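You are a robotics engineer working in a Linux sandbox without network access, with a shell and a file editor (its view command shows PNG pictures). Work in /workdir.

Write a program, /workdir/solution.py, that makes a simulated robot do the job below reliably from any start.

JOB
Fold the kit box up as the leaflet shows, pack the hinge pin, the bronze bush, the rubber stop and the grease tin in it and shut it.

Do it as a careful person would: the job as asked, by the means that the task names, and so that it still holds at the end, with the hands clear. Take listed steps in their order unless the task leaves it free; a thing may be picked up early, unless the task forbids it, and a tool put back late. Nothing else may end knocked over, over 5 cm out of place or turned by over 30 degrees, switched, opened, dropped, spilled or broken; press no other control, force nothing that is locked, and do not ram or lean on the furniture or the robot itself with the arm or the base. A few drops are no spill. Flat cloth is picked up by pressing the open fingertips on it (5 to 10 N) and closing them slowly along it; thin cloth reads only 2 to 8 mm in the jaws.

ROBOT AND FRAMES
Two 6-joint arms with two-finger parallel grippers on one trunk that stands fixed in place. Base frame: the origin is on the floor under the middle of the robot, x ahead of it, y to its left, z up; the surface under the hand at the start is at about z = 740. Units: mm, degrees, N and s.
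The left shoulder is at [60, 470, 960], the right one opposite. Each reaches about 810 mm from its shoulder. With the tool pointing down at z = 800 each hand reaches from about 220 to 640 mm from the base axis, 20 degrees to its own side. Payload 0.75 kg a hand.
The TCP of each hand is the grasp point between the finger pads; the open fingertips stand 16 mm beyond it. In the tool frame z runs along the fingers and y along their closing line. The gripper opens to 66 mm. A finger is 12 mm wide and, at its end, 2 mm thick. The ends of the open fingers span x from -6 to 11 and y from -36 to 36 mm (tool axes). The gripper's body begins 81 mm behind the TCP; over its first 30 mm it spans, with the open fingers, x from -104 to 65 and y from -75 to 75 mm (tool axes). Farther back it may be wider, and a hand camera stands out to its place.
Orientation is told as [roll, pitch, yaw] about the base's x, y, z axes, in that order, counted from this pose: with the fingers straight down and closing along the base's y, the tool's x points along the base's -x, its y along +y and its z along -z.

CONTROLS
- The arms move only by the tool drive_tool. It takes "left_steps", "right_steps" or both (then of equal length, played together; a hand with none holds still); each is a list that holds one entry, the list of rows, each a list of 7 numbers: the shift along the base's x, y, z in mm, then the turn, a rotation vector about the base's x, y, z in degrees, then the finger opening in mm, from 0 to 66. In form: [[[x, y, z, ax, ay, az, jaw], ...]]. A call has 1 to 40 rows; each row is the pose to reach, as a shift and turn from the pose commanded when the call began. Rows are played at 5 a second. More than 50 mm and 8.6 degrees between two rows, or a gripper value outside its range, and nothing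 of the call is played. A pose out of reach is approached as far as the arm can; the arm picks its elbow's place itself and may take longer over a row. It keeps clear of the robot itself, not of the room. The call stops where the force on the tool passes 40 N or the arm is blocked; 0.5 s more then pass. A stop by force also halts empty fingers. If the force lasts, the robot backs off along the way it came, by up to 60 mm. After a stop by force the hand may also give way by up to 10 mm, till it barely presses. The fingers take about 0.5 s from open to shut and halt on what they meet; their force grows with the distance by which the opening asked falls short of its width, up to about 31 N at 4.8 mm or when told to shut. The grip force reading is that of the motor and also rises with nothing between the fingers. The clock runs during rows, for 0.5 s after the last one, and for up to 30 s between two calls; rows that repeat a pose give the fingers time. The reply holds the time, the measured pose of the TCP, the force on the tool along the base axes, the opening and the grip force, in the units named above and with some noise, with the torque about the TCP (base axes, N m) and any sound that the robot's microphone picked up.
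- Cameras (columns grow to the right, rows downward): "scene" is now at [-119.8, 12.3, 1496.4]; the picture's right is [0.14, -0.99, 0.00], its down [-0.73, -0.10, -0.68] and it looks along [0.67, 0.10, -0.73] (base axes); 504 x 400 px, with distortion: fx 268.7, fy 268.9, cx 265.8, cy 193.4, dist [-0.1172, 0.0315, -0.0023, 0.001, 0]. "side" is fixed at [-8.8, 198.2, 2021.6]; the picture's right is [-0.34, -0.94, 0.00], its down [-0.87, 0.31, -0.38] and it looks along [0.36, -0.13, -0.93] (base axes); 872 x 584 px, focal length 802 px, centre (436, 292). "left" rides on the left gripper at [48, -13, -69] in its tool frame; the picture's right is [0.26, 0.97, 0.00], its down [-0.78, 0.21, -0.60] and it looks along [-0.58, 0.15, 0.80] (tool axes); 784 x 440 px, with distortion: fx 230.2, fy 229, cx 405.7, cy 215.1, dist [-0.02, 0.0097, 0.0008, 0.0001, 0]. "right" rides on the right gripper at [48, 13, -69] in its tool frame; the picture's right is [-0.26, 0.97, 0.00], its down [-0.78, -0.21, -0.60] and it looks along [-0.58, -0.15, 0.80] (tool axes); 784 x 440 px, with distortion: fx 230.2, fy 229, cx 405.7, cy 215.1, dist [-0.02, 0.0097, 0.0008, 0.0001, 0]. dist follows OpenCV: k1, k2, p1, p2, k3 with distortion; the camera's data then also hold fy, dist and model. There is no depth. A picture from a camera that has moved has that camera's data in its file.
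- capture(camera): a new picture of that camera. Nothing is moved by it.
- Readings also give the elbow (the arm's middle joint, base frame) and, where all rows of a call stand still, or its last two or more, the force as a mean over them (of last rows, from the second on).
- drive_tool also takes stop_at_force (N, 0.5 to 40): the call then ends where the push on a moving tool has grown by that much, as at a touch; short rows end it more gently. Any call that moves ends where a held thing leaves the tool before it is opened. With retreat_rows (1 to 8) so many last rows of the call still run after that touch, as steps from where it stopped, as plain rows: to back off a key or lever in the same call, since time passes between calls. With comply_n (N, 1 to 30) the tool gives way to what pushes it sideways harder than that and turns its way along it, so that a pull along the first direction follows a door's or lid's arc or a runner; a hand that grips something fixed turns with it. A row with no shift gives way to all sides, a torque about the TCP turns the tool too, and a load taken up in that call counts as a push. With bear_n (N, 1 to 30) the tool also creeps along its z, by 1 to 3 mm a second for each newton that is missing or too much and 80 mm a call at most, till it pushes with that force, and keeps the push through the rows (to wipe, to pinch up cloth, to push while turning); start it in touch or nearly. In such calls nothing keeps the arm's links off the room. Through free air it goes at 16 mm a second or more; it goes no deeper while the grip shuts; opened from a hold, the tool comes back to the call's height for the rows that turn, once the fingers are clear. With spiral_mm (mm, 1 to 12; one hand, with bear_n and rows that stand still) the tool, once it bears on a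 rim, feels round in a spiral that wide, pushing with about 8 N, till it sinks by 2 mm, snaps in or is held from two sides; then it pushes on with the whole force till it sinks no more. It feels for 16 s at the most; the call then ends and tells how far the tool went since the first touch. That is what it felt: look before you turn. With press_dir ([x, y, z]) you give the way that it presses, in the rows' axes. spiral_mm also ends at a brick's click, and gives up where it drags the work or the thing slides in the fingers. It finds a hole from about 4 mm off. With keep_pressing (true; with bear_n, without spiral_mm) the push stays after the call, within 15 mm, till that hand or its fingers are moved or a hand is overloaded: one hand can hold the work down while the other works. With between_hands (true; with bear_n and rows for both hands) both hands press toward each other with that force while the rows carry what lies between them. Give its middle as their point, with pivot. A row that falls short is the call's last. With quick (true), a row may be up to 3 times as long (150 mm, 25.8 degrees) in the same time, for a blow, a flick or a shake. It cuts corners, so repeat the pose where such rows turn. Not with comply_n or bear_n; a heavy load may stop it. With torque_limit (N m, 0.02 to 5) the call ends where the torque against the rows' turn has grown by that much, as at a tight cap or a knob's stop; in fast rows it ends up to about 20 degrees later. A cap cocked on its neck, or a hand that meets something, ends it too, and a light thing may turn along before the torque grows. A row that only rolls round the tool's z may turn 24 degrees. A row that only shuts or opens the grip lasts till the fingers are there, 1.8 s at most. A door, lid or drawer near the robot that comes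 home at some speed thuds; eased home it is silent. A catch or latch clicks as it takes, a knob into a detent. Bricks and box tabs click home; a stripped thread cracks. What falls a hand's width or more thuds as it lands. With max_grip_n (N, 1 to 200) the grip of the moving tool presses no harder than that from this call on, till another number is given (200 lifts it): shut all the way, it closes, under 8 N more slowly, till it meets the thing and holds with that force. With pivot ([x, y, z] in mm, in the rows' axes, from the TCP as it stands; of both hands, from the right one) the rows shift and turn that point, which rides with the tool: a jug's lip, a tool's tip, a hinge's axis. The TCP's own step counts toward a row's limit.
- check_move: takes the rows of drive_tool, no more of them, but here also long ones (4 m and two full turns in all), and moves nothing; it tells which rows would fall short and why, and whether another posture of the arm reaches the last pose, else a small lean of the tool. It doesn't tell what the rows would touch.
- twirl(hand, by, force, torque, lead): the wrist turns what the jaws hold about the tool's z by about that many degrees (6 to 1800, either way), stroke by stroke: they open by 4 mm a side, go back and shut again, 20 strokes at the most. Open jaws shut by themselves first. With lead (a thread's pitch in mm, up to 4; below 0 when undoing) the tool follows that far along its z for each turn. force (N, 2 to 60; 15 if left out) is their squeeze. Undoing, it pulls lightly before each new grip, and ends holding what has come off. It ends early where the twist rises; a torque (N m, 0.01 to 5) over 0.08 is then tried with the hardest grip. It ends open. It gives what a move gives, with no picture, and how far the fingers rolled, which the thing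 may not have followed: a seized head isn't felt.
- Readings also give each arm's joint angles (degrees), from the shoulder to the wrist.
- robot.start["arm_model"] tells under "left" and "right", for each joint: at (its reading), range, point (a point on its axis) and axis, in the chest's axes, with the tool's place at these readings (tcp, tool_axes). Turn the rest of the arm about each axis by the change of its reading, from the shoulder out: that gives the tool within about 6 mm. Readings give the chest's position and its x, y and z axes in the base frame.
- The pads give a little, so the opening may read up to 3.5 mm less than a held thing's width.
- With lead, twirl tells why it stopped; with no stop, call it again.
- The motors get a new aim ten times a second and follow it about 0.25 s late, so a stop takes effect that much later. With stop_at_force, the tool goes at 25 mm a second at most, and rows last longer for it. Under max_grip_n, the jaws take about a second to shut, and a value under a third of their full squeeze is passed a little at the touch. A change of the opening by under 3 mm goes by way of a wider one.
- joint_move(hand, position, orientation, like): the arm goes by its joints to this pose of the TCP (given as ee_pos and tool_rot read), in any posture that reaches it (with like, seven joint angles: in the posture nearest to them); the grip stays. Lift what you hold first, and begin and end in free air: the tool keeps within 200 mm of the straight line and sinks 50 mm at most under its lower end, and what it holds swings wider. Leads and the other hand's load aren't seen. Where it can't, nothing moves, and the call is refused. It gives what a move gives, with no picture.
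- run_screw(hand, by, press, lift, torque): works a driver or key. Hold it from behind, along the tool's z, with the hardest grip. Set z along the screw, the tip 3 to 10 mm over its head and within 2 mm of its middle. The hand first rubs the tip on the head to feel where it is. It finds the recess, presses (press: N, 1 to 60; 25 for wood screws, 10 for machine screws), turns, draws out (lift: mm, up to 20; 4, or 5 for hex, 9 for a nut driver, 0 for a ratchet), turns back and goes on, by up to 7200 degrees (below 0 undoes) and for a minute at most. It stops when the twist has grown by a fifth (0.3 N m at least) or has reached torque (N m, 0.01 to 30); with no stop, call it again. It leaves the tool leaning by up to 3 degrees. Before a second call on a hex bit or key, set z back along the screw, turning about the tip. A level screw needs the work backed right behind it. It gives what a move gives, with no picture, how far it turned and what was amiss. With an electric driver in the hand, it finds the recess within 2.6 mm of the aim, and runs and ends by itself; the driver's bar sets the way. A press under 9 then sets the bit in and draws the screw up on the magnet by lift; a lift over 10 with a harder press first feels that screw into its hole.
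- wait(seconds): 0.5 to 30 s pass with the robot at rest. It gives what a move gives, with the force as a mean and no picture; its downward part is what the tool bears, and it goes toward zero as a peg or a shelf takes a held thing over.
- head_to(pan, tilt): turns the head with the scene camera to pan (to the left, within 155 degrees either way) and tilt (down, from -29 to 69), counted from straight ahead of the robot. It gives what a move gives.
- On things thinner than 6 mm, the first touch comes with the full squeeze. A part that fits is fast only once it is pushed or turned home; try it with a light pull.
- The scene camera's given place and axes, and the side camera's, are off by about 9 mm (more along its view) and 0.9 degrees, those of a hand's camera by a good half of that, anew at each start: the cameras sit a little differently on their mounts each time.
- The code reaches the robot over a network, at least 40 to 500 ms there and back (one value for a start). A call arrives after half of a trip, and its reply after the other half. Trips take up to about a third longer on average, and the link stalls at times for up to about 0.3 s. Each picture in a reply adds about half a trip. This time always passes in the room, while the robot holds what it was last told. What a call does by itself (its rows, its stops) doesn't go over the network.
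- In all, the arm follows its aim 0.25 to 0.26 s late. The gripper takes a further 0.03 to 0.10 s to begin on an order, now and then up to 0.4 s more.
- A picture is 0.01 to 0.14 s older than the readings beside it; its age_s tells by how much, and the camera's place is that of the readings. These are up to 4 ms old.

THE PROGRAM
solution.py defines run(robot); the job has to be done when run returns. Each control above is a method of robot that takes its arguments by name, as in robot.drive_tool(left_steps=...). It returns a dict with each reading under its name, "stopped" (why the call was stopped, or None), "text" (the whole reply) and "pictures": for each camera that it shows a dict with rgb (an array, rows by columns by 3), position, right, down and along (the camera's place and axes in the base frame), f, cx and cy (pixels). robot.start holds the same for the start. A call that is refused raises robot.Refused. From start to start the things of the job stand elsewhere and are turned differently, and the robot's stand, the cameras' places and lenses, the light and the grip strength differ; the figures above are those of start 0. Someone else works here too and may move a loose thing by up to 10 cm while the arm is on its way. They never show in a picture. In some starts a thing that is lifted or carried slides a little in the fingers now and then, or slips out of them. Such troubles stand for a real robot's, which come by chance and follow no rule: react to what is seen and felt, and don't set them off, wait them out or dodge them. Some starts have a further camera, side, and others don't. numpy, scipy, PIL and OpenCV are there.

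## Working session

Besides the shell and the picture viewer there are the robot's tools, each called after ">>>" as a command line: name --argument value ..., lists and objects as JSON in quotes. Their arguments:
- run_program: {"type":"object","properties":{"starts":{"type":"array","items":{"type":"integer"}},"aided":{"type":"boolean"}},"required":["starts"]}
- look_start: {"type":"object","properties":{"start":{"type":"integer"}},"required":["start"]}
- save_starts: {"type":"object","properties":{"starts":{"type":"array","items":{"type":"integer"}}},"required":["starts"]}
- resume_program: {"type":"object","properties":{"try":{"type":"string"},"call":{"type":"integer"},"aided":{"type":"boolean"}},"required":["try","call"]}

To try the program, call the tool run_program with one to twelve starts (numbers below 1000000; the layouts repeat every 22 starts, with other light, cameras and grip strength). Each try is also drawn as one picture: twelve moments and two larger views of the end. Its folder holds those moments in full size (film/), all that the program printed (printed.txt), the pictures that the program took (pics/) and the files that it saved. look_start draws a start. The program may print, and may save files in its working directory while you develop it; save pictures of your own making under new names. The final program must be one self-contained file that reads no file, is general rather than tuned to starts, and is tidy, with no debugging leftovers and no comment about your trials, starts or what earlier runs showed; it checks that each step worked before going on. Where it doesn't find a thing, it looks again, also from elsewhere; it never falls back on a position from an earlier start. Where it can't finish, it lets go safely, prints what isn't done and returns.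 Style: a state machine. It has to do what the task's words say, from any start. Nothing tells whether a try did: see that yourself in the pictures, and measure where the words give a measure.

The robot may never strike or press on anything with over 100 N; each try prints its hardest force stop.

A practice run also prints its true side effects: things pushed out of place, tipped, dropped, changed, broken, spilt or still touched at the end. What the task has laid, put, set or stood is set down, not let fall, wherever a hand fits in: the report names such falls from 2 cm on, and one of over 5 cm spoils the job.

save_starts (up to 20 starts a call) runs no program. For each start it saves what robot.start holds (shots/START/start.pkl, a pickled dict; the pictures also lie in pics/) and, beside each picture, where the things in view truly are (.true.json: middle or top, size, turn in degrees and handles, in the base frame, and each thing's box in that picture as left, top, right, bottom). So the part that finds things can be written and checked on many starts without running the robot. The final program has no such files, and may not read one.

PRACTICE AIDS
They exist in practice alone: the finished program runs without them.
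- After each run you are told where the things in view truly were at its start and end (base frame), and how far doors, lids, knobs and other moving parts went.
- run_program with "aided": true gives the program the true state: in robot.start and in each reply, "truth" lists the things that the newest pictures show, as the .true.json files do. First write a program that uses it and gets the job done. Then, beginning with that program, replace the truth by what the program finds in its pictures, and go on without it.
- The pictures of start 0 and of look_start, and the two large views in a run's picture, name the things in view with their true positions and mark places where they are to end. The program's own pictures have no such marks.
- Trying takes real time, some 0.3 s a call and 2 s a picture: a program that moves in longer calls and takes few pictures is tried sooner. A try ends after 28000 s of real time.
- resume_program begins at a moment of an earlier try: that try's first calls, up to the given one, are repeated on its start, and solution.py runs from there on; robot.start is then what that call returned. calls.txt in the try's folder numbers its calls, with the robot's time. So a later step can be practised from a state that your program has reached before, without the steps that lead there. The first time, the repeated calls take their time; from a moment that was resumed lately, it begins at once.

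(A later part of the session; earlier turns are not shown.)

>>> run_program --starts '[0]' --aided true

```text
start 0: the program ran to its end; ended at 20 s after 13 calls; force stops 0; side effects: none; picture: runs/003_start0/film.png
truly, at the start (base frame, mm): kit box middle [475.0, -29.0, 741.0], turned -8.0 degrees; hinge pin middle [400.0, -307.0, 750.0], turned 39.0 degrees; kit box inside top [476.0, -27.0, 743.0], turned -8.0 degrees; bronze bush middle [646.0, -242.0, 750.0], turned 161.0 degrees; rubber stop middle [330.0, 223.0, 750.0], turned 170.0 degrees; grease tin middle [393.0, 342.0, 750.0], turned 23.0 degrees; kit box left back ear middle [374.0, 86.0, 741.0], turned to 0.0 degrees (shut 90.0, open 0.0); kit box left front ear middle [347.0, -115.0, 741.0], turned to -0.0 degrees (shut 90.0, open 0.0); kit box left lid wing middle [397.0, 184.0, 741.0], turned to 0.0 degrees (shut 90.0, open 0.0); kit box left side middle [360.0, -14.0, 741.0], turned to 0.0 degrees (shut 90.0, open 0.0); kit box inner wall middle [455.0, -184.0, 741.0], turned to -0.0 degrees (shut 90.0, open 0.0); kit box wall top middle [458.0, -157.0, 741.0], turned to -0.0 degrees (shut 90.0, open 0.0); kit box back wall middle [489.0, 71.0, 741.0], turned to -0.0 degrees (shut 90.0, open 0.0); kit box front wall middle [462.0, -129.0, 741.0], turned to -0.0 degrees (shut 90.0, open 0.0); kit box lid middle [502.0, 167.0, 741.0], turned to 0.0 degrees (shut 90.0, open 0.0); kit box lid flap middle [514.0, 257.0, 741.0], turned to 0.0 degrees (shut 90.0, open 0.0)
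truly, at the end (base frame, mm): kit box middle [475.0, -29.0, 741.0], turned -8.0 degrees; hinge pin middle [400.0, -307.0, 750.0], turned 39.0 degrees; kit box inside top [476.0, -27.0, 743.0], turned -8.0 degrees; bronze bush middle [646.0, -242.0, 750.0], turned 161.0 degrees; rubber stop middle [330.0, 223.0, 750.0], turned 170.0 degrees; grease tin middle [393.0, 342.0, 750.0], turned 23.0 degrees; kit box back wall middle [489.0, 71.0, 741.0], turned to -0.0 degrees (shut 90.0, open 0.0); kit box left back ear middle [374.0, 86.0, 741.0], turned to 0.0 degrees (shut 90.0, open 0.0); kit box left side middle [360.0, -14.0, 741.0], turned to 0.0 degrees (shut 90.0, open 0.0); kit box lid middle [502.0, 167.0, 741.0], turned to 0.0 degrees (shut 90.0, open 0.0); kit box front wall middle [462.0, -129.0, 741.0], turned to -0.0 degrees (shut 90.0, open 0.0); kit box wall top middle [458.0, -157.0, 741.0], turned to -0.0 degrees (shut 90.0, open 0.0); kit box left lid wing middle [397.0, 184.0, 741.0], turned to 0.0 degrees (shut 90.0, open 0.0); kit box inner wall middle [455.0, -184.0, 741.0], turned to -0.0 degrees (shut 90.0, open 0.0); kit box right back ear middle [604.0, 55.0, 741.0], turned to 0.0 degrees (shut 90.0, open 0.0); kit box left front ear middle [347.0, -115.0, 741.0], turned to -0.0 degrees (shut 90.0, open 0.0)
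truly, parts that move: kit box left back ear turns from 90 (shut) to 0 (open) degrees: 0 at the start, 0 to 0 on the way, 0 at the end; kit box left front ear turns from 90 (shut) to 0 (open) degrees: -0 at the start, -0 to -0 on the way, -0 at the end; kit box left lid wing turns from 90 (shut) to 0 (open) degrees: 0 at the start, 0 to 0 on the way, 0 at the end; kit box left side turns from 90 (shut) to 0 (open) degrees: 0 at the start, 0 to 0 on the way, 0 at the end; kit box inner wall turns from 90 (shut) to 0 (open) degrees: -0 at the start, -0 to -0 on the way, -0 at the end; kit box wall top turns from 90 (shut) to 0 (open) degrees: -0 at the start, -0 to -0 on the way, -0 at the end; kit box back wall turns from 90 (shut) to 0 (open) degrees: -0 at the start, -0 to -0 on the way, -0 at the end; kit box front wall turns from 90 (shut) to 0 (open) degrees: -0 at the start, -0 to -0 on the way, -0 at the end
6, 1052.5]
right_tool_rot: [0.6, 0.2, -0.2]
right_ft_force: [3.7, 0.9, 0.4]
right_mean force: [3.21, 1.54, 0.59]
right_ft_torque: [-0.07, -0.13, -0.06]
right_opening: 66.0
right_finger_force: 0.0
right_joint angles: [15.9, -20.7, 0.0, 112.6, 0.7, 88.3, 16.0]
right_elbow: [10.9, -484.0, 1262.1]
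left joints allow a turn about the tool's z of: [220.0, -120.0]
chest position: [-0.1, 0.1, 960.0]
chest axes: [[1.0, 0.0, 0.0], [0.0, 1.0, 0.0], [0.0, 0.0, 1.0]]
head pan, tilt: [8.1, 47.3] ['stopped', 'text', 't', 'left_ee_pos', 'left_tool_rot', 'left_ft_force', 'left_mean force', 'left_ft_torque', 'left_opening', 'left_finger_force', 'left_joint angles', 'left_elbow', 'right_ee_pos', 'right_tool_rot', 'right_ft_force', 'right_mean force', 'right_ft_torque', 'right_opening', 'right_finger_force', 'right_joint angles', 'right_elbow', "left joints allow a turn about the tool's z of", 'chest position', 'chest axes', 'head pan, tilt', 'truth', 'pictures'] []
{'left': ([450, 60, 900], [0, 0, 0], 0), 'right': ([450, -100, 930], [0, -110, 90], 66)} 4.415303707122803 
 t: 19.0
left_ee_pos: [448.8, 63.3, 886.5]
left_tool_rot: [0.7, 0.7, 0.3]
left_ft_force: [11.6, -12.3, -0.4]
left_mean force: [12.25, -12.55, -0.65]
left_ft_torque: [0.0, -0.09, 0.1]
left_opening: 0.0
left_finger_force: 24.7
left_joint angles: [46.3, 49.6, 0.0, 44.7, 0.1, 86.7, 46.6]
left_elbow: [245.0, 277.1, 1109.0]
right_ee_pos: [448.3, -101.9, 929.5]
right_tool_rot: [176.8, -70.2, -86.1]
right_ft_force: [-6.4, -2.8, 4.8]
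right_mean force: [-6.17, -2.68, 4.49]
right_ft_torque: [-0.14, 0.17, -0.13]
right_opening: 66.0
right_finger_force: 0.1
right_joint angles: [24.8, 48.8, 0.0, 97.9, 120.7, 94.0, -148.8]
right_elbow: [300.9, -359.0, 1112.9]
left joints allow a turn about the tool's z of: [220.0, -120.0]
right joints allow a turn about the tool's z of: [320.0, -20.0]
chest position: [-0.1, 0.1, 960.0]
chest axes: [[1.0, 0.0, 0.0], [0.0, 1.0, 0.0], [0.0, 0.0, 1.0]]
head pan, tilt: [8.1, 47.3] ['stopped', 'text', 't', 'left_ee_pos', 'left_tool_rot', 'left_ft_force', 'left_mean force', 'left_ft_torque', 'left_opening', 'left_finger_force', 'left_joint angles', 'left_elbow', 'right_ee_pos', 'right_tool_rot', 'right_ft_force', 'right_mean force', 'right_ft_torque', 'right_opening', 'right_finger_force', 'right_joint angles', 'right_elbow', "left joints allow a turn about the tool's z of", "right joints allow a turn about the tool's z of", 'chest position', 'chest axes', 'head pan, tilt', 'truth', 'pictures'] []
```

```bash
cd /workdir; ls -R runs/003_start0; cat runs/003_start0/calls.txt | cut -c1-200; grep -E "^\{'|ee_pos|tool_rot|mean force|joint angles" runs/003_start0/printed.txt | cut -c1-150
```

```text
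runs/003_start0:
calls.txt
film
film.png
pics
printed.txt
solution.py

runs/003_start0/film:
00_0s.png
01_4s.png
02_4s.png
03_9s.png
04_9s.png
05_14s.png
06_14s.png
07_19s.png
08_19s.png
09_20s.png
10_20s.png
11_20s.png

runs/003_start0/pics:
000_left.json
000_left.png
000_right.json
000_right.png
000_scene.json
000_scene.png
000_side.json
000_side.png
002_side.json
002_side.png
003_scene.json
003_scene.png
005_left.json
005_left.png
006_side.json
006_side.png
011_left.json
011_left.png
014_right.json
014_right.png
015_side.json
015_side.png
016_scene.json
016_scene.png
1 3.1 s drive_tool
2 3.3 s capture
3 3.5 s capture
4 8.2 s drive_tool
5 8.3 s capture
6 8.6 s capture
7 11.7 s drive_tool
8 13.8 s drive_tool
9 14.0 s capture
10 19.0 s drive_tool
11 19.2 s capture
12 19.6 s capture
13 19.9 s capture
{'left': ([300, 400, 1050], [0, 0, 0], 66), 'right': ([300, -400, 1050], [0, 0, 0], 66)} 2.2515053749084473 
left_ee_pos: [302.1, 397.5, 1053.3]
left_tool_rot: [-0.4, 0.1, 0.1]
left_mean force: [6.02, -2.55, 3.18]
left_joint angles: [16.3, -20.1, 0.0, 111.9, 0.4, 88.3, 16.4]
right_ee_pos: [299.8, -399.2, 1052.8]
right_tool_rot: [0.7, 0.1, -0.2]
right_mean force: [5.88, 2.79, 3.07]
right_joint angles: [15.9, -20.7, 0.0, 112.4, 0.7, 88.2, 16.1]
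head pan, tilt: [8.1, 47.3] ['stopped', 'text', 't', 'left_ee_pos', 'left_tool_rot', 'left_ft_force', 'left_mean force', 'left_ft_torque', 'left_openi
{'left': ([640, 60, 1000], [0, -90, 0], 66)} 4.595305681228638 
left_ee_pos: [641.7, 64.4, 993.6]
left_tool_rot: [44.8, -88.9, -45.5]
left_mean force: [-9.23, 10.3, 2.12]
left_joint angles: [46.5, 52.0, 0.0, 57.8, -107.3, 48.7, 115.3]
right_ee_pos: [299.1, -399.5, 1052.5]
right_tool_rot: [0.6, 0.2, -0.2]
right_mean force: [4.73, 2.35, 1.4]
right_joint angles: [15.9, -20.7, 0.0, 112.5, 0.7, 88.3, 16.1]
head pan, tilt: [8.1, 47.3] ['stopped', 'text', 't', 'left_ee_pos', 'left_tool_rot', 'left_ft_force', 'left_mean force', 'left_ft_torque', 'left_openi
{'left': ([560, 60, 950], [0, -30, 0], 66)} 3.1359164714813232 
left_ee_pos: [556.3, 60.6, 945.3]
left_tool_rot: [0.1, -29.6, -0.5]
left_mean force: [-14.72, 14.62, -2.88]
left_joint angles: [45.8, 51.2, 0.0, 35.5, -21.6, 72.9, 48.0]
right_ee_pos: [298.8, -399.5, 1052.5]
right_tool_rot: [0.6, 0.2, -0.2]
right_mean force: [3.58, 1.4, 0.62]
right_joint angles: [15.9, -20.7, 0.0, 112.5, 0.7, 88.3, 16.0]
head pan, tilt: [8.1, 47.3] ['stopped', 'text', 't', 'left_ee_pos', 'left_tool_rot', 'left_ft_force', 'left_mean force', 'left_ft_torque', 'left_openi
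{'left': ([450, 60, 900], [0, 0, 0], 0)} 2.0712287425994873 
left_ee_pos: [449.6, 63.0, 886.0]
left_tool_rot: [0.7, 0.7, 0.4]
left_mean force: [14.61, -15.72, -0.45]
left_joint angles: [46.2, 49.8, 0.0, 44.6, 0.1, 86.6, 46.6]
right_ee_pos: [298.7, -399.6, 1052.5]
right_tool_rot: [0.6, 0.2, -0.2]
right_mean force: [3.21, 1.54, 0.59]
right_joint angles: [15.9, -20.7, 0.0, 112.6, 0.7, 88.3, 16.0]
head pan, tilt: [8.1, 47.3] ['stopped', 'text', 't', 'left_ee_pos', 'left_tool_rot', 'left_ft_force', 'left_mean force', 'left_ft_torque', 'left_openi
{'left': ([450, 60, 900], [0, 0, 0], 0), 'right': ([450, -100, 930], [0, -110, 90], 66)} 4.415303707122803 
left_ee_pos: [448.8, 63.3, 886.5]
left_tool_rot: [0.7, 0.7, 0.3]
left_mean force: [12.25, -12.55, -0.65]
left_joint angles: [46.3, 49.6, 0.0, 44.7, 0.1, 86.7, 46.6]
right_ee_pos: [448.3, -101.9, 929.5]
right_tool_rot: [176.8, -70.2, -86.1]
right_mean force: [-6.17, -2.68, 4.49]
right_joint angles: [24.8, 48.8, 0.0, 97.9, 120.7, 94.0, -148.8]
head pan, tilt: [8.1, 47.3] ['stopped', 'text', 't', 'left_ee_pos', 'left_tool_rot', 'left_ft_force', 'left_mean force', 'left_ft_torque', 'left_openi
```

View /workdir/runs/003_start0/film.png

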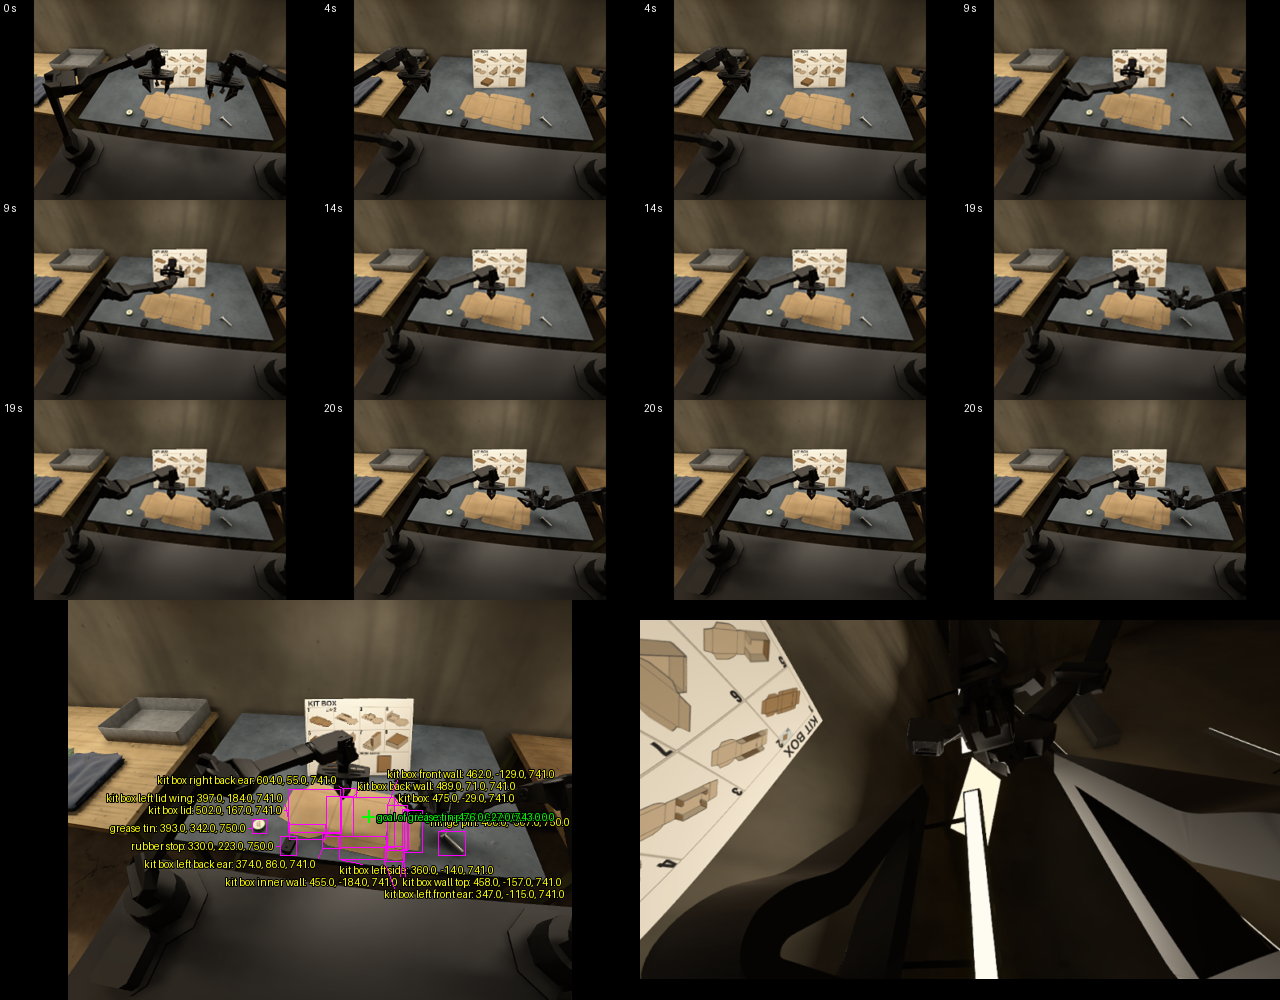

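View /workdir/pics/leaf.png

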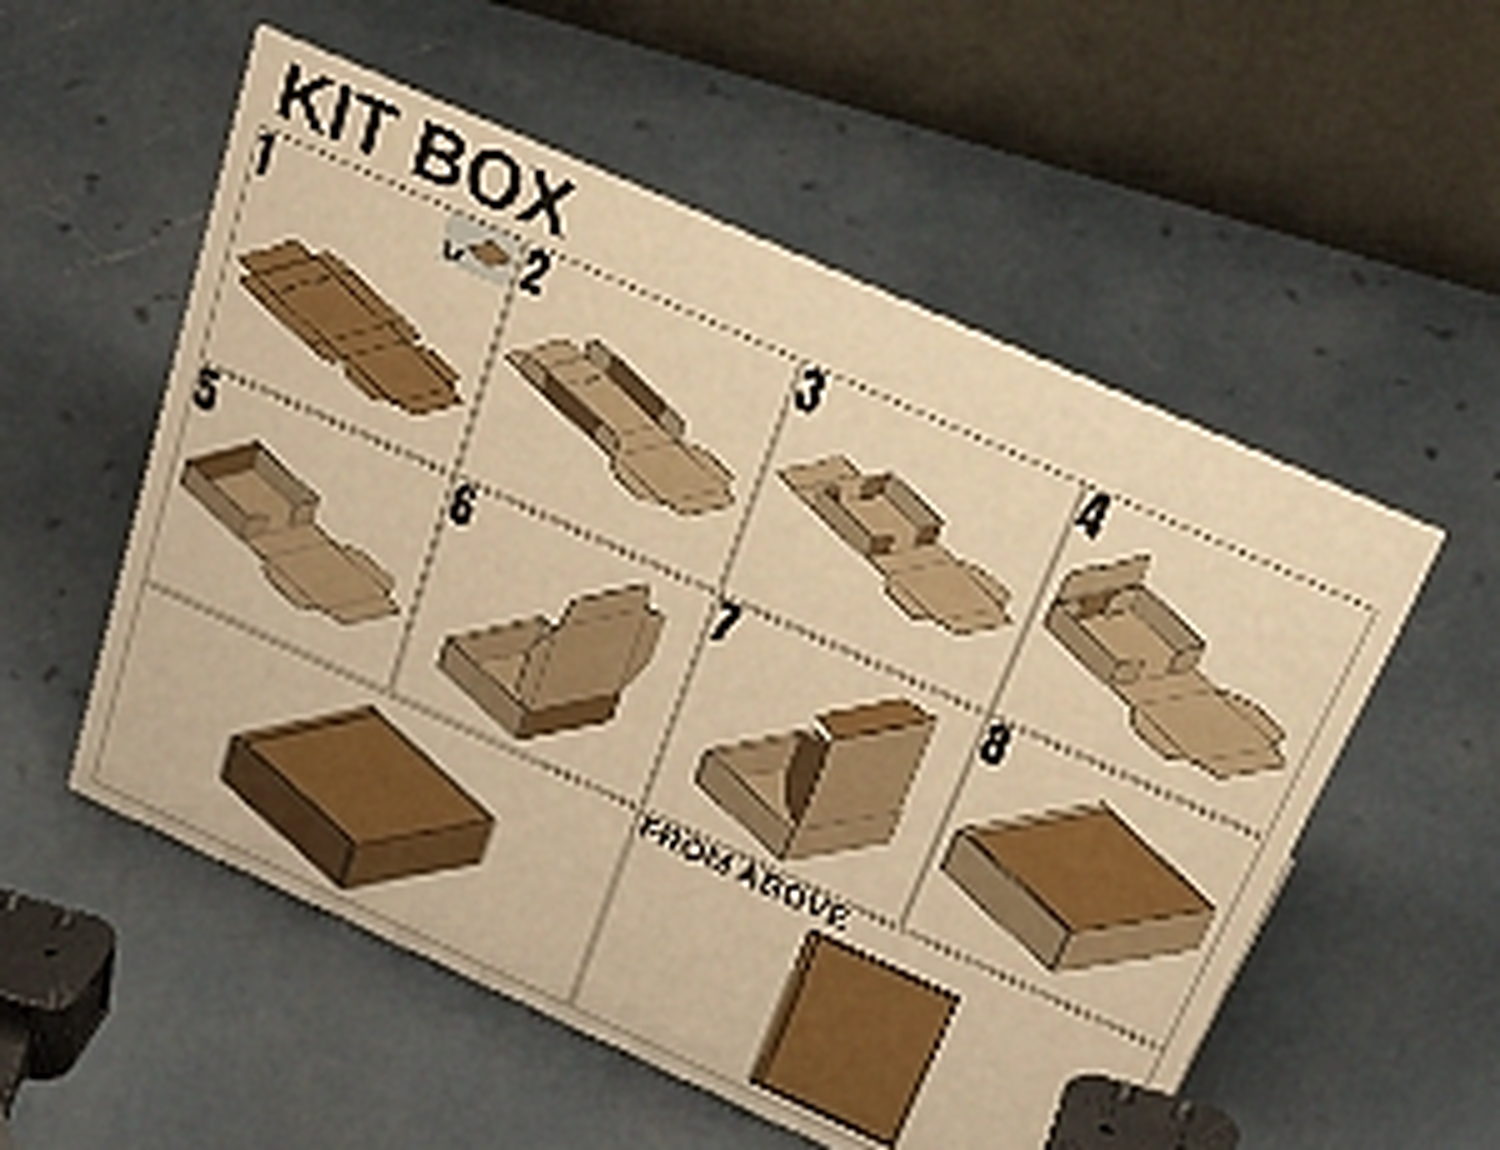

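```bash
cd /workdir; cat > vw.py <<'EOF'
import sys,json,numpy as np,cv2
def load(path):
    c=json.load(open(path[:-4]+'.json')); c['rgb']=cv2.imread(path)[:,:,::-1].copy(); return c
def project(c,P):
    P=np.asarray(P,float); d=P-np.array(c['position']); z=d@np.array(c['along']); x=d@np.array(c['right'])/z; y=d@np.array(c['down'])/z
    if 'dist' in c:
        k1,k2,p1,p2,k3=c['dist']; r=x*x+y*y; f=1+k1*r+k2*r*r+k3*r**3
        x,y=x*f+2*p1*x*y+p2*(r+2*x*x), y*f+p1*(r+2*y*y)+2*p2*x*y
    return np.stack([c['cx']+c['f']*x,c['cy']+c.get('fy',c['f'])*y],-1)
def rect(c,o,yaw,xr,yr,s,z=743):
    a=np.radians(yaw); ex=np.array([np.cos(a),np.sin(a),0]); ey=np.array([-np.sin(a),np.cos(a),0])
    Y,X=np.meshgrid(np.arange(yr[0],yr[1],1/s),np.arange(xr[0],xr[1],1/s))
    P=np.array([o[0],o[1],z])+X[...,None]*ex+Y[...,None]*ey
    uv=project(c,P).astype(np.float32)
    return cv2.remap(c['rgb'],uv[...,0],uv[...,1],cv2.INTER_CUBIC)
EOF
python3 -c "
from vw import *
c=load('runs/003_start0/pics/002_side.png')
im=rect(c,[475,-29],-7.7,(-175,175),(-240,370),2.2)
cv2.imwrite('pics/a.png',cv2.convertScaleAbs(im[:,:,::-1],alpha=1.6))
a=cv2.imread('runs/003_start0/pics/005_left.png')[::-1,::-1];b=cv2.imread('runs/003_start0/pics/011_left.png')[::-1,::-1]
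cv2.imwrite('pics/b.png',np.vstack([a,b]))
"; grep -o "\[{'name.*" runs/003_start0/printed.txt | head -1 | tr '}' '\n' | grep right
```

```text
(no output)
```

View /workdir/pics/a.png

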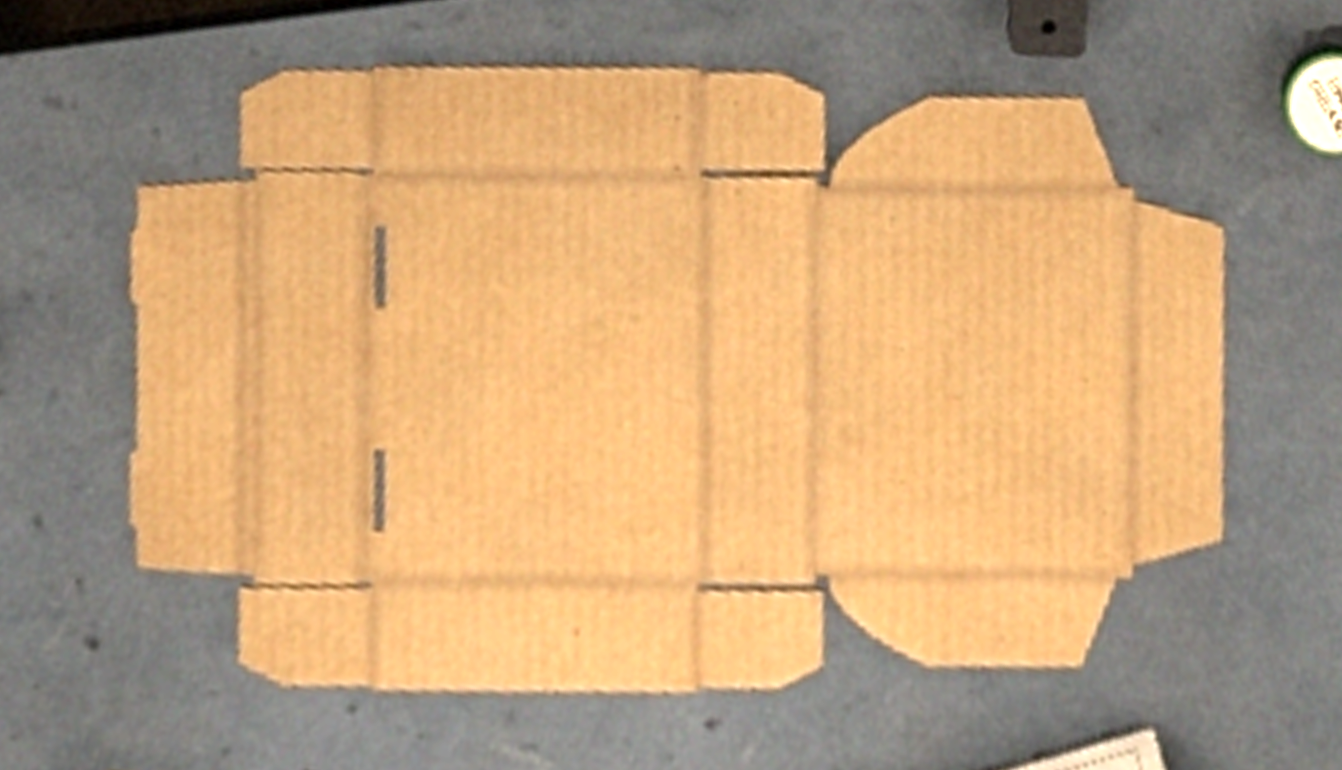

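View /workdir/pics/b.png

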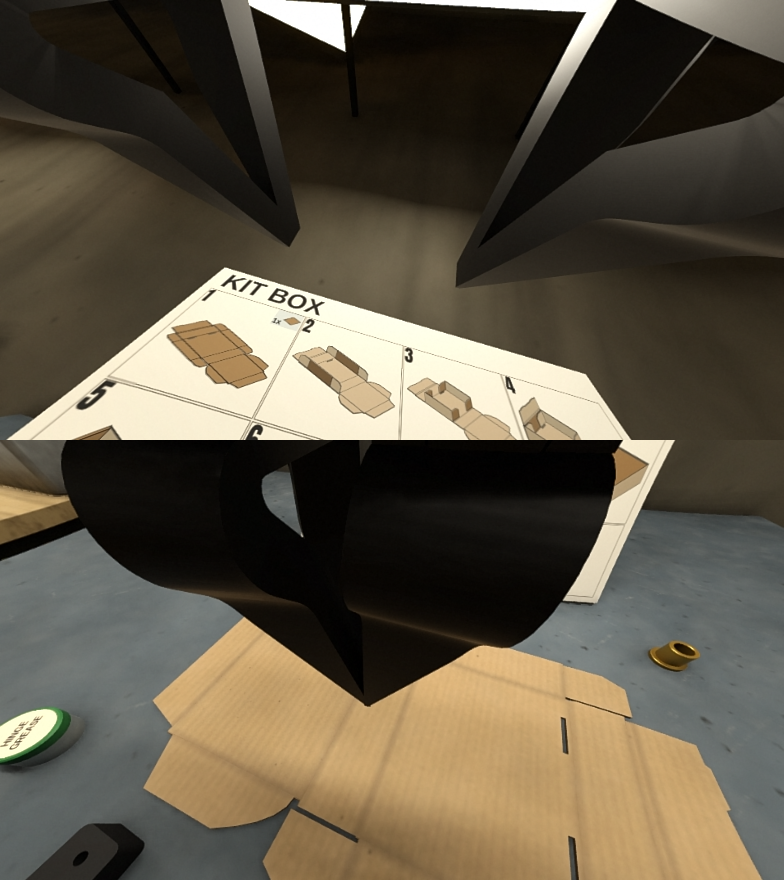

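```bash
cd /workdir; python3 -c "
import json,glob,numpy as np,collections
acc=collections.defaultdict(list)
for s in range(22):
    d={}
    for f in glob.glob(f'shots/{s}/pics/*.true.json'):
        for t in json.load(open(f))['things']: d[t['name']]=t
    ax=[d[n]['centre'] for n in ['kit box inner wall','kit box wall top','kit box front wall','kit box','kit box back wall','kit box lid','kit box lid flap'] if n in d]
    ax=np.array(ax); ey=np.linalg.svd(ax-ax.mean(0))[2][0]; ey*=np.sign(ey@(ax[-1]-ax[0])); ex=np.cross(ey,[0,0,1]); o=np.array(d['kit box']['centre'])
    for n,t in d.items():
        if 'pivot' in t:
            acc[n].append([(np.array(t[k])-o)@e for k in('centre','pivot') for e in (ex,ey)]+([(np.array(t['handles'][0])-o)@e for e in (ex,ey)] if 'handles' in t else []))
for n,v in sorted(acc.items()): print(n,len(v),np.round(np.mean(v,0),1),np.round(np.std(v,0),1))
import pickle
for s in range(0,22,3):
    st=pickle.load(open(f'shots/{s}/start.pkl','rb'))
    print([ (k,np.round(st['pictures']['scene'][k],3).tolist()) for k in ('position','cx','cy','dist')], st['pictures']['left']['cx'],st['pictures']['right']['dist'], st['left_ee_pos'],st['right_ee_pos'],st['left_tool_rot'])
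"; python3 -c "
import importlib
for m in ['mujoco','numba','torch','matplotlib','sklearn','skimage','scipy','cv2','numpy']:
    try: print(m, importlib.import_module(m).__version__)
    except Exception as e: print(m,'-')
"; which gcc g++ cc
```

```text
kit box back wall 20 [2.000e-01 1.011e+02 1.000e-01 7.650e+01] [0.3 0.4 0.3 0.4]
kit box front wall 21 [   0.2 -101.4    0.2  -76.8] [0.3 0.4 0.4 0.4]
kit box inner wall 19 [ 1.000e-01 -1.567e+02 -0.000e+00 -1.326e+02  1.000e-01 -1.729e+02] [0.4 0.4 0.3 0.4 0.4 0.3]
kit box left back ear 21 [-115.8  100.7 -116.7   73.1 -106.1  121.5] [0.4 0.4 0.4 0.4 0.4 0.4]
kit box left front ear 17 [-115.9 -102.6 -116.7  -73.3 -106.1 -125.3] [0.4 0.3 0.4 0.3 0.3 0.4]
kit box left lid wing 21 [-105.6  200.3  -86.8  197.2 -119.9  211.5] [0.3 0.4 0.4 0.4 0.4 0.3]
kit box left side 17 [-1.161e+02 -1.000e-01 -9.140e+01 -1.000e-01] [0.3 0.4 0.4 0.3]
kit box lid 21 [1.000e-01 1.971e+02 1.000e-01 1.256e+02] [0.4 0.3 0.4 0.3]
kit box lid flap 15 [1.000e-01 2.886e+02 1.000e-01 2.686e+02 1.000e-01 3.016e+02] [0.3 0.4 0.4 0.5 0.3 0.3]
kit box right back ear 6 [116.2 100.6 117.   73.  112.1 121.7] [0.2 0.3 0.2 0.6 0.2 0.4]
kit box right front ear 10 [ 116.1 -102.6  116.8  -73.   111.9 -125.2] [0.3 0.5 0.4 0.4 0.4 0.4]
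kit box right lid wing 6 [105.7 200.3  87.1 197.5 120.  211.6] [0.4 0.2 0.4 0.3 0.4 0.3]
kit box right side 7 [ 1.163e+02 -2.000e-01  9.170e+01 -1.000e-01] [0.2 0.4 0.4 0.4]
kit box wall top 19 [-0.000e+00 -1.294e+02  1.000e-01 -1.257e+02] [0.3 0.4 0.4 0.4]
[('position', [-119.8, 12.3, 1496.4]), ('cx', 265.8), ('cy', 193.4), ('dist', [-0.117, 0.032, -0.002, 0.001, 0.0])] 405.7 [-0.02    0.0097  0.0008  0.0001  0.    ] [331.8, 122.2, 1051.8] [314.5, -161.4, 1057.5] [1.1, 0.8, -0.2]
[('position', [-123.9, -1.3, 1489.5]), ('cx', 265.8), ('cy', 193.4), ('dist', [-0.117, 0.032, -0.002, 0.001, 0.0])] 405.7 [-0.02    0.0097  0.0008  0.0001  0.    ] [318.3, 155.6, 1063.1] [266.2, -112.0, 1060.7] [1.0, 0.7, -0.2]
[('position', [-118.8, -13.7, 1498.2]), ('cx', 265.8), ('cy', 193.4), ('dist', [-0.117, 0.032, -0.002, 0.001, 0.0])] 405.7 [-0.02    0.0097  0.0008  0.0001  0.    ] [330.2, 123.8, 988.4] [377.1, -178.2, 991.6] [1.0, 0.8, -0.2]
[('position', [-132.2, -7.1, 1480.5]), ('cx', 265.8), ('cy', 193.4), ('dist', [-0.117, 0.032, -0.002, 0.001, 0.0])] 405.7 [-0.02    0.0097  0.0008  0.0001  0.    ] [278.0, 82.0, 1049.9] [370.4, -192.4, 1022.4] [1.2, 0.7, -0.1]
[('position', [-114.5, -9.2, 1504.6]), ('cx', 265.8), ('cy', 193.4), ('dist', [-0.117, 0.032, -0.002, 0.001, 0.0])] 405.7 [-0.02    0.0097  0.0008  0.0001  0.    ] [321.2, 148.0, 1024.8] [375.0, -182.2, 997.6] [1.0, 0.8, -0.1]
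[('position', [-129.4, 4.0, 1483.3]), ('cx', 265.8), ('cy', 193.4), ('dist', [-0.117, 0.032, -0.002, 0.001, 0.0])] 405.7 [-0.02    0.0097  0.0008  0.0001  0.    ] [274.1, 93.8, 1073.0] [321.2, -146.4, 1013.9] [1.2, 0.5, -0.1]
[('position', [-136.3, -3.4, 1476.4]), ('cx', 265.8), ('cy', 193.4), ('dist', [-0.117, 0.032, -0.002, 0.001, 0.0])] 405.7 [-0.02    0.0097  0.0008  0.0001  0.    ] [342.8, 83.8, 1007.0] [441.8, -327.9, 1031.1] [1.0, 0.8, -0.3]
[('position', [-122.9, -17.7, 1493.3]), ('cx', 265.8), ('cy', 193.4), ('dist', [-0.117, 0.032, -0.002, 0.001, 0.0])] 405.7 [-0.02    0.0097  0.0008  0.0001  0.    ] [348.4, 55.4, 997.8] [352.1, -305.7, 1055.7] [1.1, 0.8, -0.3]
mujoco 3.10.0
numba -
torch -
matplotlib -
sklearn -
skimage -
scipy 1.16.1
cv2 4.12.0
numpy 2.3.5which: no gcc in (/usr/local/sbin:/usr/local/bin:/usr/sbin:/usr/bin:/sbin:/bin)
which: no g++ in (/usr/local/sbin:/usr/local/bin:/usr/sbin:/usr/bin:/sbin:/bin)
which: no cc in (/usr/local/sbin:/usr/local/bin:/usr/sbin:/usr/bin:/sbin:/bin)
```

```bash
mkdir -p /workdir/src /workdir/exp; cd /workdir; cat > exp/base0.py <<'EOF'
import numpy as np, time, pickle, cv2
from scipy.spatial.transform import Rotation as Rot
R0=np.diag([-1.,1,-1])
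HANDS=('left','right')
def rotm(rpy): return Rot.from_euler('xyz',rpy,degrees=True).as_matrix()@R0
def rv(R): return Rot.from_matrix(R).as_rotvec(degrees=True)
def rm(v): return Rot.from_rotvec(np.asarray(v,float),degrees=True).as_matrix()
def unit(v): v=np.asarray(v,float); return v/np.linalg.norm(v)
def frame(z,x=None,y=None):
    z=unit(z)
    if y is None:
        x=unit(np.asarray(x,float)-z*(z@np.asarray(x,float))); y=np.cross(z,x)
    else:
        y=unit(np.asarray(y,float)-z*(z@np.asarray(y,float))); x=np.cross(y,z)
    return np.stack([x,y,z],1)
class Bot:
    def __init__(s,robot):
        s.r=robot; s.last=robot.start; s.log=[]
        s.cmd={h:[np.array(robot.start[h+'_ee_pos'],float),rotm(robot.start[h+'_tool_rot']),66.] for h in HANDS}
        s.rec('start',robot.start)
    def rec(s,tag,r):
        d={k:v for k,v in r.items() if k not in('text',)}
        d['tag']=tag; d['cmd']={h:[np.copy(v[0]),np.copy(v[1]),v[2]] for h,v in s.cmd.items()}
        d['text']=r['text']
        s.log.append(d)
    def save(s): pickle.dump(s.log,open('log.pkl','wb'))
    def cap(s,c,tag=''):
        r=s.r.capture(camera=c); s.rec('cap '+c+' '+tag,r); return r
    def go(s,step=30,ang=7,hold=1,tag='',opts={},**t):
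        # t: hand -> list of (p,R,jaw) waypoints (same count)
        t={h:(v if isinstance(v,list) else [v]) for h,v in t.items()}
        rows={h:[] for h in t}; cur={h:s.cmd[h] for h in t}
        for k in range(len(next(iter(t.values())))):
            n=1
            for h in t:
                p,R,j=t[h][k]
                n=max(n,int(np.ceil(np.linalg.norm(p-cur[h][0])/step)),int(np.ceil(np.linalg.norm(rv(R@cur[h][1].T))/ang)))
            for h in t:
                p,R,j=t[h][k]; p=np.asarray(p,float); w=rv(R@cur[h][1].T)
                rows[h]+=[[cur[h][0]+(p-cur[h][0])*i/n,rm(w*i/n)@cur[h][1],j] for i in range(1,n+1)]
                cur[h]=[p,R,j]
        for h in t: rows[h]+=[rows[h][-1]]*hold
        N=len(next(iter(rows.values())))
        for a in range(0,N,40):
            kw={h+'_steps':[[[*map(float,p-s.cmd[h][0]),*map(float,rv(R@s.cmd[h][1].T)),float(j)] for p,R,j in rows[h][a:a+40]]] for h in t}
            r=s.r.drive_tool(**kw,**opts); s.last=r
            for h in t: s.cmd[h]=rows[h][a:a+40][-1]
            if r['stopped']:
                print('STOP',tag,r['stopped'])
                for h in t: s.cmd[h]=[np.array(r[h+'_ee_pos'],float),rotm(r[h+'_tool_rot']),s.cmd[h][2]]
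            s.rec(tag,r)
            if r['stopped']: break
        return r
def truth(r): return {t['name']:t for t in (r.get('truth') or [])}
EOF
cat > exp/e1.py <<'EOF'
def run(robot):
    b=Bot(robot); T=truth(robot.start); o=np.array(T['kit box']['centre']); t0=time.time()
    park={'left':np.array([300,400,1050.]),'right':np.array([300,-400,1050.])}
    b.go(left=(park['left'],R0,66),right=(park['right'],R0,66))
    b.cap('scene'); b.cap('side')
    rng=np.random.default_rng(1)
    for h,sg in(('left',1),('right',-1)):
        sh=np.array([60,470*sg,960.]); n=0
        while n<22:
            p=np.array([o[0],o[1]*.5,0])+[rng.uniform(-90,110),sg*rng.uniform(-40,170),rng.uniform(820,900)]
            out=unit((p-sh)*[1,1,0]); d=rm([0,0,rng.uniform(-60,60)])@out; tl=np.radians(rng.uniform(0,45))
            z=d*np.sin(tl)+[0,0,-np.cos(tl)]
            R=frame(z,x=-out+[0,0,-.3]); R=R@rm([0,0,rng.uniform(-150,150)])
            w=p-200*z
            if np.linalg.norm(w-sh)>585: continue
            cam=p+R@[48,-13*sg,-69]; al=R@[-.3,.15*sg,.95]
            if al[2]>-.5: continue
            hit=cam+al*(743-cam[2])/al[2]
            if abs(hit[0]-o[0])>110 or abs(hit[1]-o[1]*.5)>170: continue
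            n+=1
            b.go(**{h:(p,R,[66,66,66,40,20,0][n%6])},hold=2,tag='pose')
            b.cap(h)
        b.go(**{h:(park[h],R0,66)})
    b.save(); print('real',time.time()-t0)
EOF
cat exp/base0.py exp/e1.py > solution.py
```

```text
(no output)
```

>>> run_program --starts '[0,6,9]' --aided true

```text
start 0: the program ran to its end; ended at 155 s after 93 calls; force stops 0; side effects: none; picture: runs/004_start0/film.png
truly, at the start (base frame, mm): kit box middle [475.0, -29.0, 741.0], turned -8.0 degrees; hinge pin middle [400.0, -307.0, 750.0], turned 39.0 degrees; kit box inside top [476.0, -27.0, 743.0], turned -8.0 degrees; bronze bush middle [646.0, -242.0, 750.0], turned 161.0 degrees; rubber stop middle [330.0, 223.0, 750.0], turned 170.0 degrees; grease tin middle [393.0, 342.0, 750.0], turned 23.0 degrees; kit box left back ear middle [374.0, 86.0, 741.0], turned to 0.0 degrees (shut 90.0, open 0.0); kit box left front ear middle [347.0, -115.0, 741.0], turned to -0.0 degrees (shut 90.0, open 0.0); kit box left lid wing middle [397.0, 184.0, 741.0], turned to 0.0 degrees (shut 90.0, open 0.0); kit box left side middle [360.0, -14.0, 741.0], turned to 0.0 degrees (shut 90.0, open 0.0); kit box inner wall middle [455.0, -184.0, 741.0], turned to -0.0 degrees (shut 90.0, open 0.0); kit box wall top middle [458.0, -157.0, 741.0], turned to -0.0 degrees (shut 90.0, open 0.0); kit box back wall middle [489.0, 71.0, 741.0], turned to -0.0 degrees (shut 90.0, open 0.0); kit box front wall middle [462.0, -129.0, 741.0], turned to -0.0 degrees (shut 90.0, open 0.0); kit box lid middle [502.0, 167.0, 741.0], turned to 0.0 degrees (shut 90.0, open 0.0); kit box lid flap middle [514.0, 257.0, 741.0], turned to 0.0 degrees (shut 90.0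, open 0.0)
truly, at the end (base frame, mm): kit box middle [475.0, -29.0, 741.0], turned -8.0 degrees; hinge pin middle [400.0, -307.0, 750.0], turned 39.0 degrees; kit box inside top [476.0, -27.0, 743.0], turned -8.0 degrees; bronze bush middle [646.0, -242.0, 750.0], turned 161.0 degrees; rubber stop middle [330.0, 223.0, 750.0], turned 170.0 degrees; grease tin middle [393.0, 342.0, 750.0], turned 23.0 degrees; kit box inner wall middle [455.0, -184.0, 741.0], turned to -0.0 degrees (shut 90.0, open 0.0)
truly, parts that move: kit box left back ear turns from 90 (shut) to 0 (open) degrees: 0 at the start, 0 to 0 on the way, 0 at the end; kit box left front ear turns from 90 (shut) to 0 (open) degrees: -0 at the start, -0 to -0 on the way, -0 at the end; kit box left lid wing turns from 90 (shut) to 0 (open) degrees: 0 at the start, 0 to 0 on the way, 0 at the end; kit box left side turns from 90 (shut) to 0 (open) degrees: 0 at the start, 0 to 0 on the way, 0 at the end; kit box inner wall turns from 90 (shut) to 0 (open) degrees: -0 at the start, -0 to -0 on the way, -0 at the end; kit box wall top turns from 90 (shut) to 0 (open) degrees: -0 at the start, -0 to -0 on the way, -0 at the end; kit box back wall turns from 90 (shut) to 0 (open) degrees: -0 at the start, -0 to -0 on the way, -0 at the end; kit box front wall turns from 90 (shut) to 0 (open) degrees: -0 at the start, -0 to -0 on the way, -0 at the end
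real 165.31222343444824

start 6: the program ran to its end; ended at 136 s after 93 calls; force stops 0; side effects: none; picture: runs/004_start6/film.png
truly, at the start (base frame, mm): kit box middle [396.0, 7.0, 741.0], turned 164.0 degrees; hinge pin middle [366.0, -354.0, 750.0], turned -101.0 degrees; kit box inside top [395.0, 6.0, 743.0], turned 164.0 degrees; bronze bush middle [542.0, -301.0, 750.0], turned 166.0 degrees; rubber stop middle [563.0, 367.0, 750.0], turned -109.0 degrees; grease tin middle [372.0, 304.0, 750.0], turned 146.0 degrees; kit box right front ear middle [312.0, 137.0, 741.0], turned to -0.0 degrees (shut 90.0, open 0.0); kit box lid middle [342.0, -183.0, 741.0], turned to 0.0 degrees (shut 90.0, open 0.0); kit box left lid wing middle [443.0, -214.0, 741.0], turned to 0.0 degrees (shut 90.0, open 0.0); kit box back wall middle [368.0, -90.0, 741.0], turned to -0.0 degrees (shut 90.0, open 0.0); kit box right side middle [284.0, 39.0, 741.0], turned to -0.0 degrees (shut 90.0, open 0.0); kit box front wall middle [423.0, 105.0, 741.0], turned to -0.0 degrees (shut 90.0, open 0.0); kit box wall top middle [431.0, 132.0, 741.0], turned to -0.0 degrees (shut 90.0, open 0.0); kit box lid flap middle [317.0, -271.0, 741.0], turned to 0.0 degrees (shut 90.0, open 0.0); kit box inner wall middle [438.0, 158.0, 741.0], turned to 0.0 degrees (shut 90.0, open 0.0); kit box left back ear middle [480.0, -121.0, 741.0], turned to 0.0 degrees (shut 90.0, open 0.0)
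truly, at the end (base frame, mm): kit box middle [396.0, 7.0, 741.0], turned 164.0 degrees; hinge pin middle [366.0, -354.0, 750.0], turned -101.0 degrees; kit box inside top [395.0, 6.0, 743.0], turned 164.0 degrees; bronze bush middle [542.0, -301.0, 750.0], turned 166.0 degrees; rubber stop middle [563.0, 367.0, 750.0], turned -109.0 degrees; grease tin middle [372.0, 304.0, 750.0], turned 146.0 degrees; kit box inner wall middle [438.0, 158.0, 741.0], turned to 0.0 degrees (shut 90.0, open 0.0); kit box right front ear middle [312.0, 137.0, 741.0], turned to -0.0 degrees (shut 90.0, open 0.0); kit box wall top middle [431.0, 132.0, 741.0], turned to -0.0 degrees (shut 90.0, open 0.0); kit box front wall middle [423.0, 105.0, 741.0], turned to -0.0 degrees (shut 90.0, open 0.0); kit box right side middle [284.0, 39.0, 741.0], turned to -0.0 degrees (shut 90.0, open 0.0); kit box left front ear middle [535.0, 74.0, 741.0], turned to -0.0 degrees (shut 90.0, open 0.0); kit box left side middle [507.0, -24.0, 741.0], turned to 0.0 degrees (shut 90.0, open 0.0); kit box right back ear middle [257.0, -58.0, 741.0], turned to 0.0 degrees (shut 90.0, open 0.0); kit box left lid wing middle [443.0, -214.0, 741.0], turned to 0.0 degrees (shut 90.0, open 0.0); kit box lid flap middle [317.0, -271.0, 741.0], turned to 0.0 degrees (shut 90.0, open 0.0)
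truly, parts that move: kit box right front ear turns from 90 (shut) to 0 (open) degrees: -0 at the start, -0 to -0 on the way, -0 at the end; kit box lid turns from 90 (shut) to 0 (open) degrees: 0 at the start, 0 to 0 on the way, 0 at the end; kit box left lid wing turns from 90 (shut) to 0 (open) degrees: 0 at the start, 0 to 0 on the way, 0 at the end; kit box back wall turns from 90 (shut) to 0 (open) degrees: -0 at the start, -0 to -0 on the way, -0 at the end; kit box right side turns from 90 (shut) to 0 (open) degrees: -0 at the start, -0 to -0 on the way, -0 at the end; kit box front wall turns from 90 (shut) to 0 (open) degrees: -0 at the start, -0 to -0 on the way, -0 at the end; kit box wall top turns from 90 (shut) to 0 (open) degrees: -0 at the start, -0 to -0 on the way, -0 at the end; kit box lid flap turns from 90 (shut) to 0 (open) degrees: 0 at the start, 0 to 0 on the way, 0 at the end
real 162.2807137966156

start 9: the program ran to its end; ended at 149 s after 93 calls; force stops 0; side effects: none; picture: runs/004_start9/film.png
truly, at the start (base frame, mm): kit box middle [332.0, -7.0, 741.0], turned -17.0 degrees; hinge pin middle [269.0, -363.0, 750.0], turned 108.0 degrees; kit box inside top [332.0, -6.0, 743.0], turned -17.0 degrees; bronze bush middle [343.0, -325.0, 750.0], turned 55.0 degrees; rubber stop middle [318.0, 377.0, 750.0], turned -97.0 degrees; grease tin middle [634.0, 183.0, 750.0], turned 59.0 degrees; kit box right front ear middle [412.0, -140.0, 741.0], turned to -0.0 degrees (shut 90.0, open 0.0); kit box inner wall middle [285.0, -157.0, 741.0], turned to -0.0 degrees (shut 90.0, open 0.0); kit box wall top middle [293.0, -131.0, 741.0], turned to -0.0 degrees (shut 90.0, open 0.0); kit box front wall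 middle [302.0, -104.0, 741.0], turned to -0.0 degrees (shut 90.0, open 0.0); kit box left back ear middle [251.0, 123.0, 741.0], turned to 0.0 degrees (shut 90.0, open 0.0); kit box left side middle [221.0, 27.0, 741.0], turned to 0.0 degrees (shut 90.0, open 0.0); kit box back wall middle [362.0, 89.0, 741.0], turned to -0.0 degrees (shut 90.0, open 0.0); kit box right side middle [443.0, -42.0, 741.0], turned to 0.0 degrees (shut 90.0, open 0.0); kit box left lid wing middle [290.0, 215.0, 741.0], turned to 0.0 degrees (shut 90.0, open 0.0); kit box lid middle [390.0, 181.0, 741.0], turned to 0.0 degrees (shut 90.0, open 0.0)
truly, at the end (base frame, mm): kit box middle [332.0, -7.0, 741.0], turned -17.0 degrees; hinge pin middle [269.0, -363.0, 750.0], turned 108.0 degrees; kit box inside top [332.0, -6.0, 743.0], turned -17.0 degrees; bronze bush middle [343.0, -325.0, 750.0], turned 55.0 degrees; rubber stop middle [318.0, 377.0, 750.0], turned -97.0 degrees; grease tin middle [634.0, 183.0, 750.0], turned 59.0 degrees; kit box inner wall middle [285.0, -157.0, 741.0], turned to -0.0 degrees (shut 90.0, open 0.0); kit box wall top middle [293.0, -131.0, 741.0], turned to -0.0 degrees (shut 90.0, open 0.0); kit box front wall middle [302.0, -104.0, 741.0], turned to -0.0 degrees (shut 90.0, open 0.0); kit box right front ear middle [412.0, -140.0, 741.0], turned to -0.0 degrees (shut 90.0, open 0.0); kit box left front ear middle [190.0, -71.0, 741.0], turned to -0.0 degrees (shut 90.0, open 0.0); kit box right side middle [443.0, -42.0, 741.0], turned to 0.0 degrees (shut 90.0, open 0.0); kit box left side middle [221.0, 27.0, 741.0], turned to 0.0 degrees (shut 90.0, open 0.0); kit box back wall middle [362.0, 89.0, 741.0], turned to -0.0 degrees (shut 90.0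, open 0.0); kit box right back ear middle [472.0, 54.0, 741.0], turned to 0.0 degrees (shut 90.0, open 0.0); kit box left back ear middle [251.0, 123.0, 741.0], turned to 0.0 degrees (shut 90.0, open 0.0)
truly, parts that move: kit box right front ear turns from 90 (shut) to 0 (open) degrees: -0 at the start, -0 to -0 on the way, -0 at the end; kit box inner wall turns from 90 (shut) to 0 (open) degrees: -0 at the start, -0 to -0 on the way, -0 at the end; kit box wall top turns from 90 (shut) to 0 (open) degrees: -0 at the start, -0 to -0 on the way, -0 at the end; kit box front wall turns from 90 (shut) to 0 (open) degrees: -0 at the start, -0 to -0 on the way, -0 at the end; kit box left back ear turns from 90 (shut) to 0 (open) degrees: 0 at the start, 0 to 0 on the way, 0 at the end; kit box left side turns from 90 (shut) to 0 (open) degrees: 0 at the start, 0 to 0 on the way, 0 at the end; kit box back wall turns from 90 (shut) to 0 (open) degrees: -0 at the start, -0 to -0 on the way, -0 at the end; kit box right side turns from 90 (shut) to 0 (open) degrees: 0 at the start, 0 to 0 on the way, 0 at the end
real 168.60374879837036
```

```bash
ls /workdir/runs/*
```

```text
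/workdir/runs/003_start0:
calls.txt
film
film.png
pics
printed.txt
solution.py

/workdir/runs/004_start0:
calls.txt
film
film.png
log.pkl
pics
printed.txt
solution.py

/workdir/runs/004_start6:
calls.txt
film
film.png
log.pkl
pics
printed.txt
solution.py

/workdir/runs/004_start9:
calls.txt
film
film.png
log.pkl
pics
printed.txt
solution.py
```

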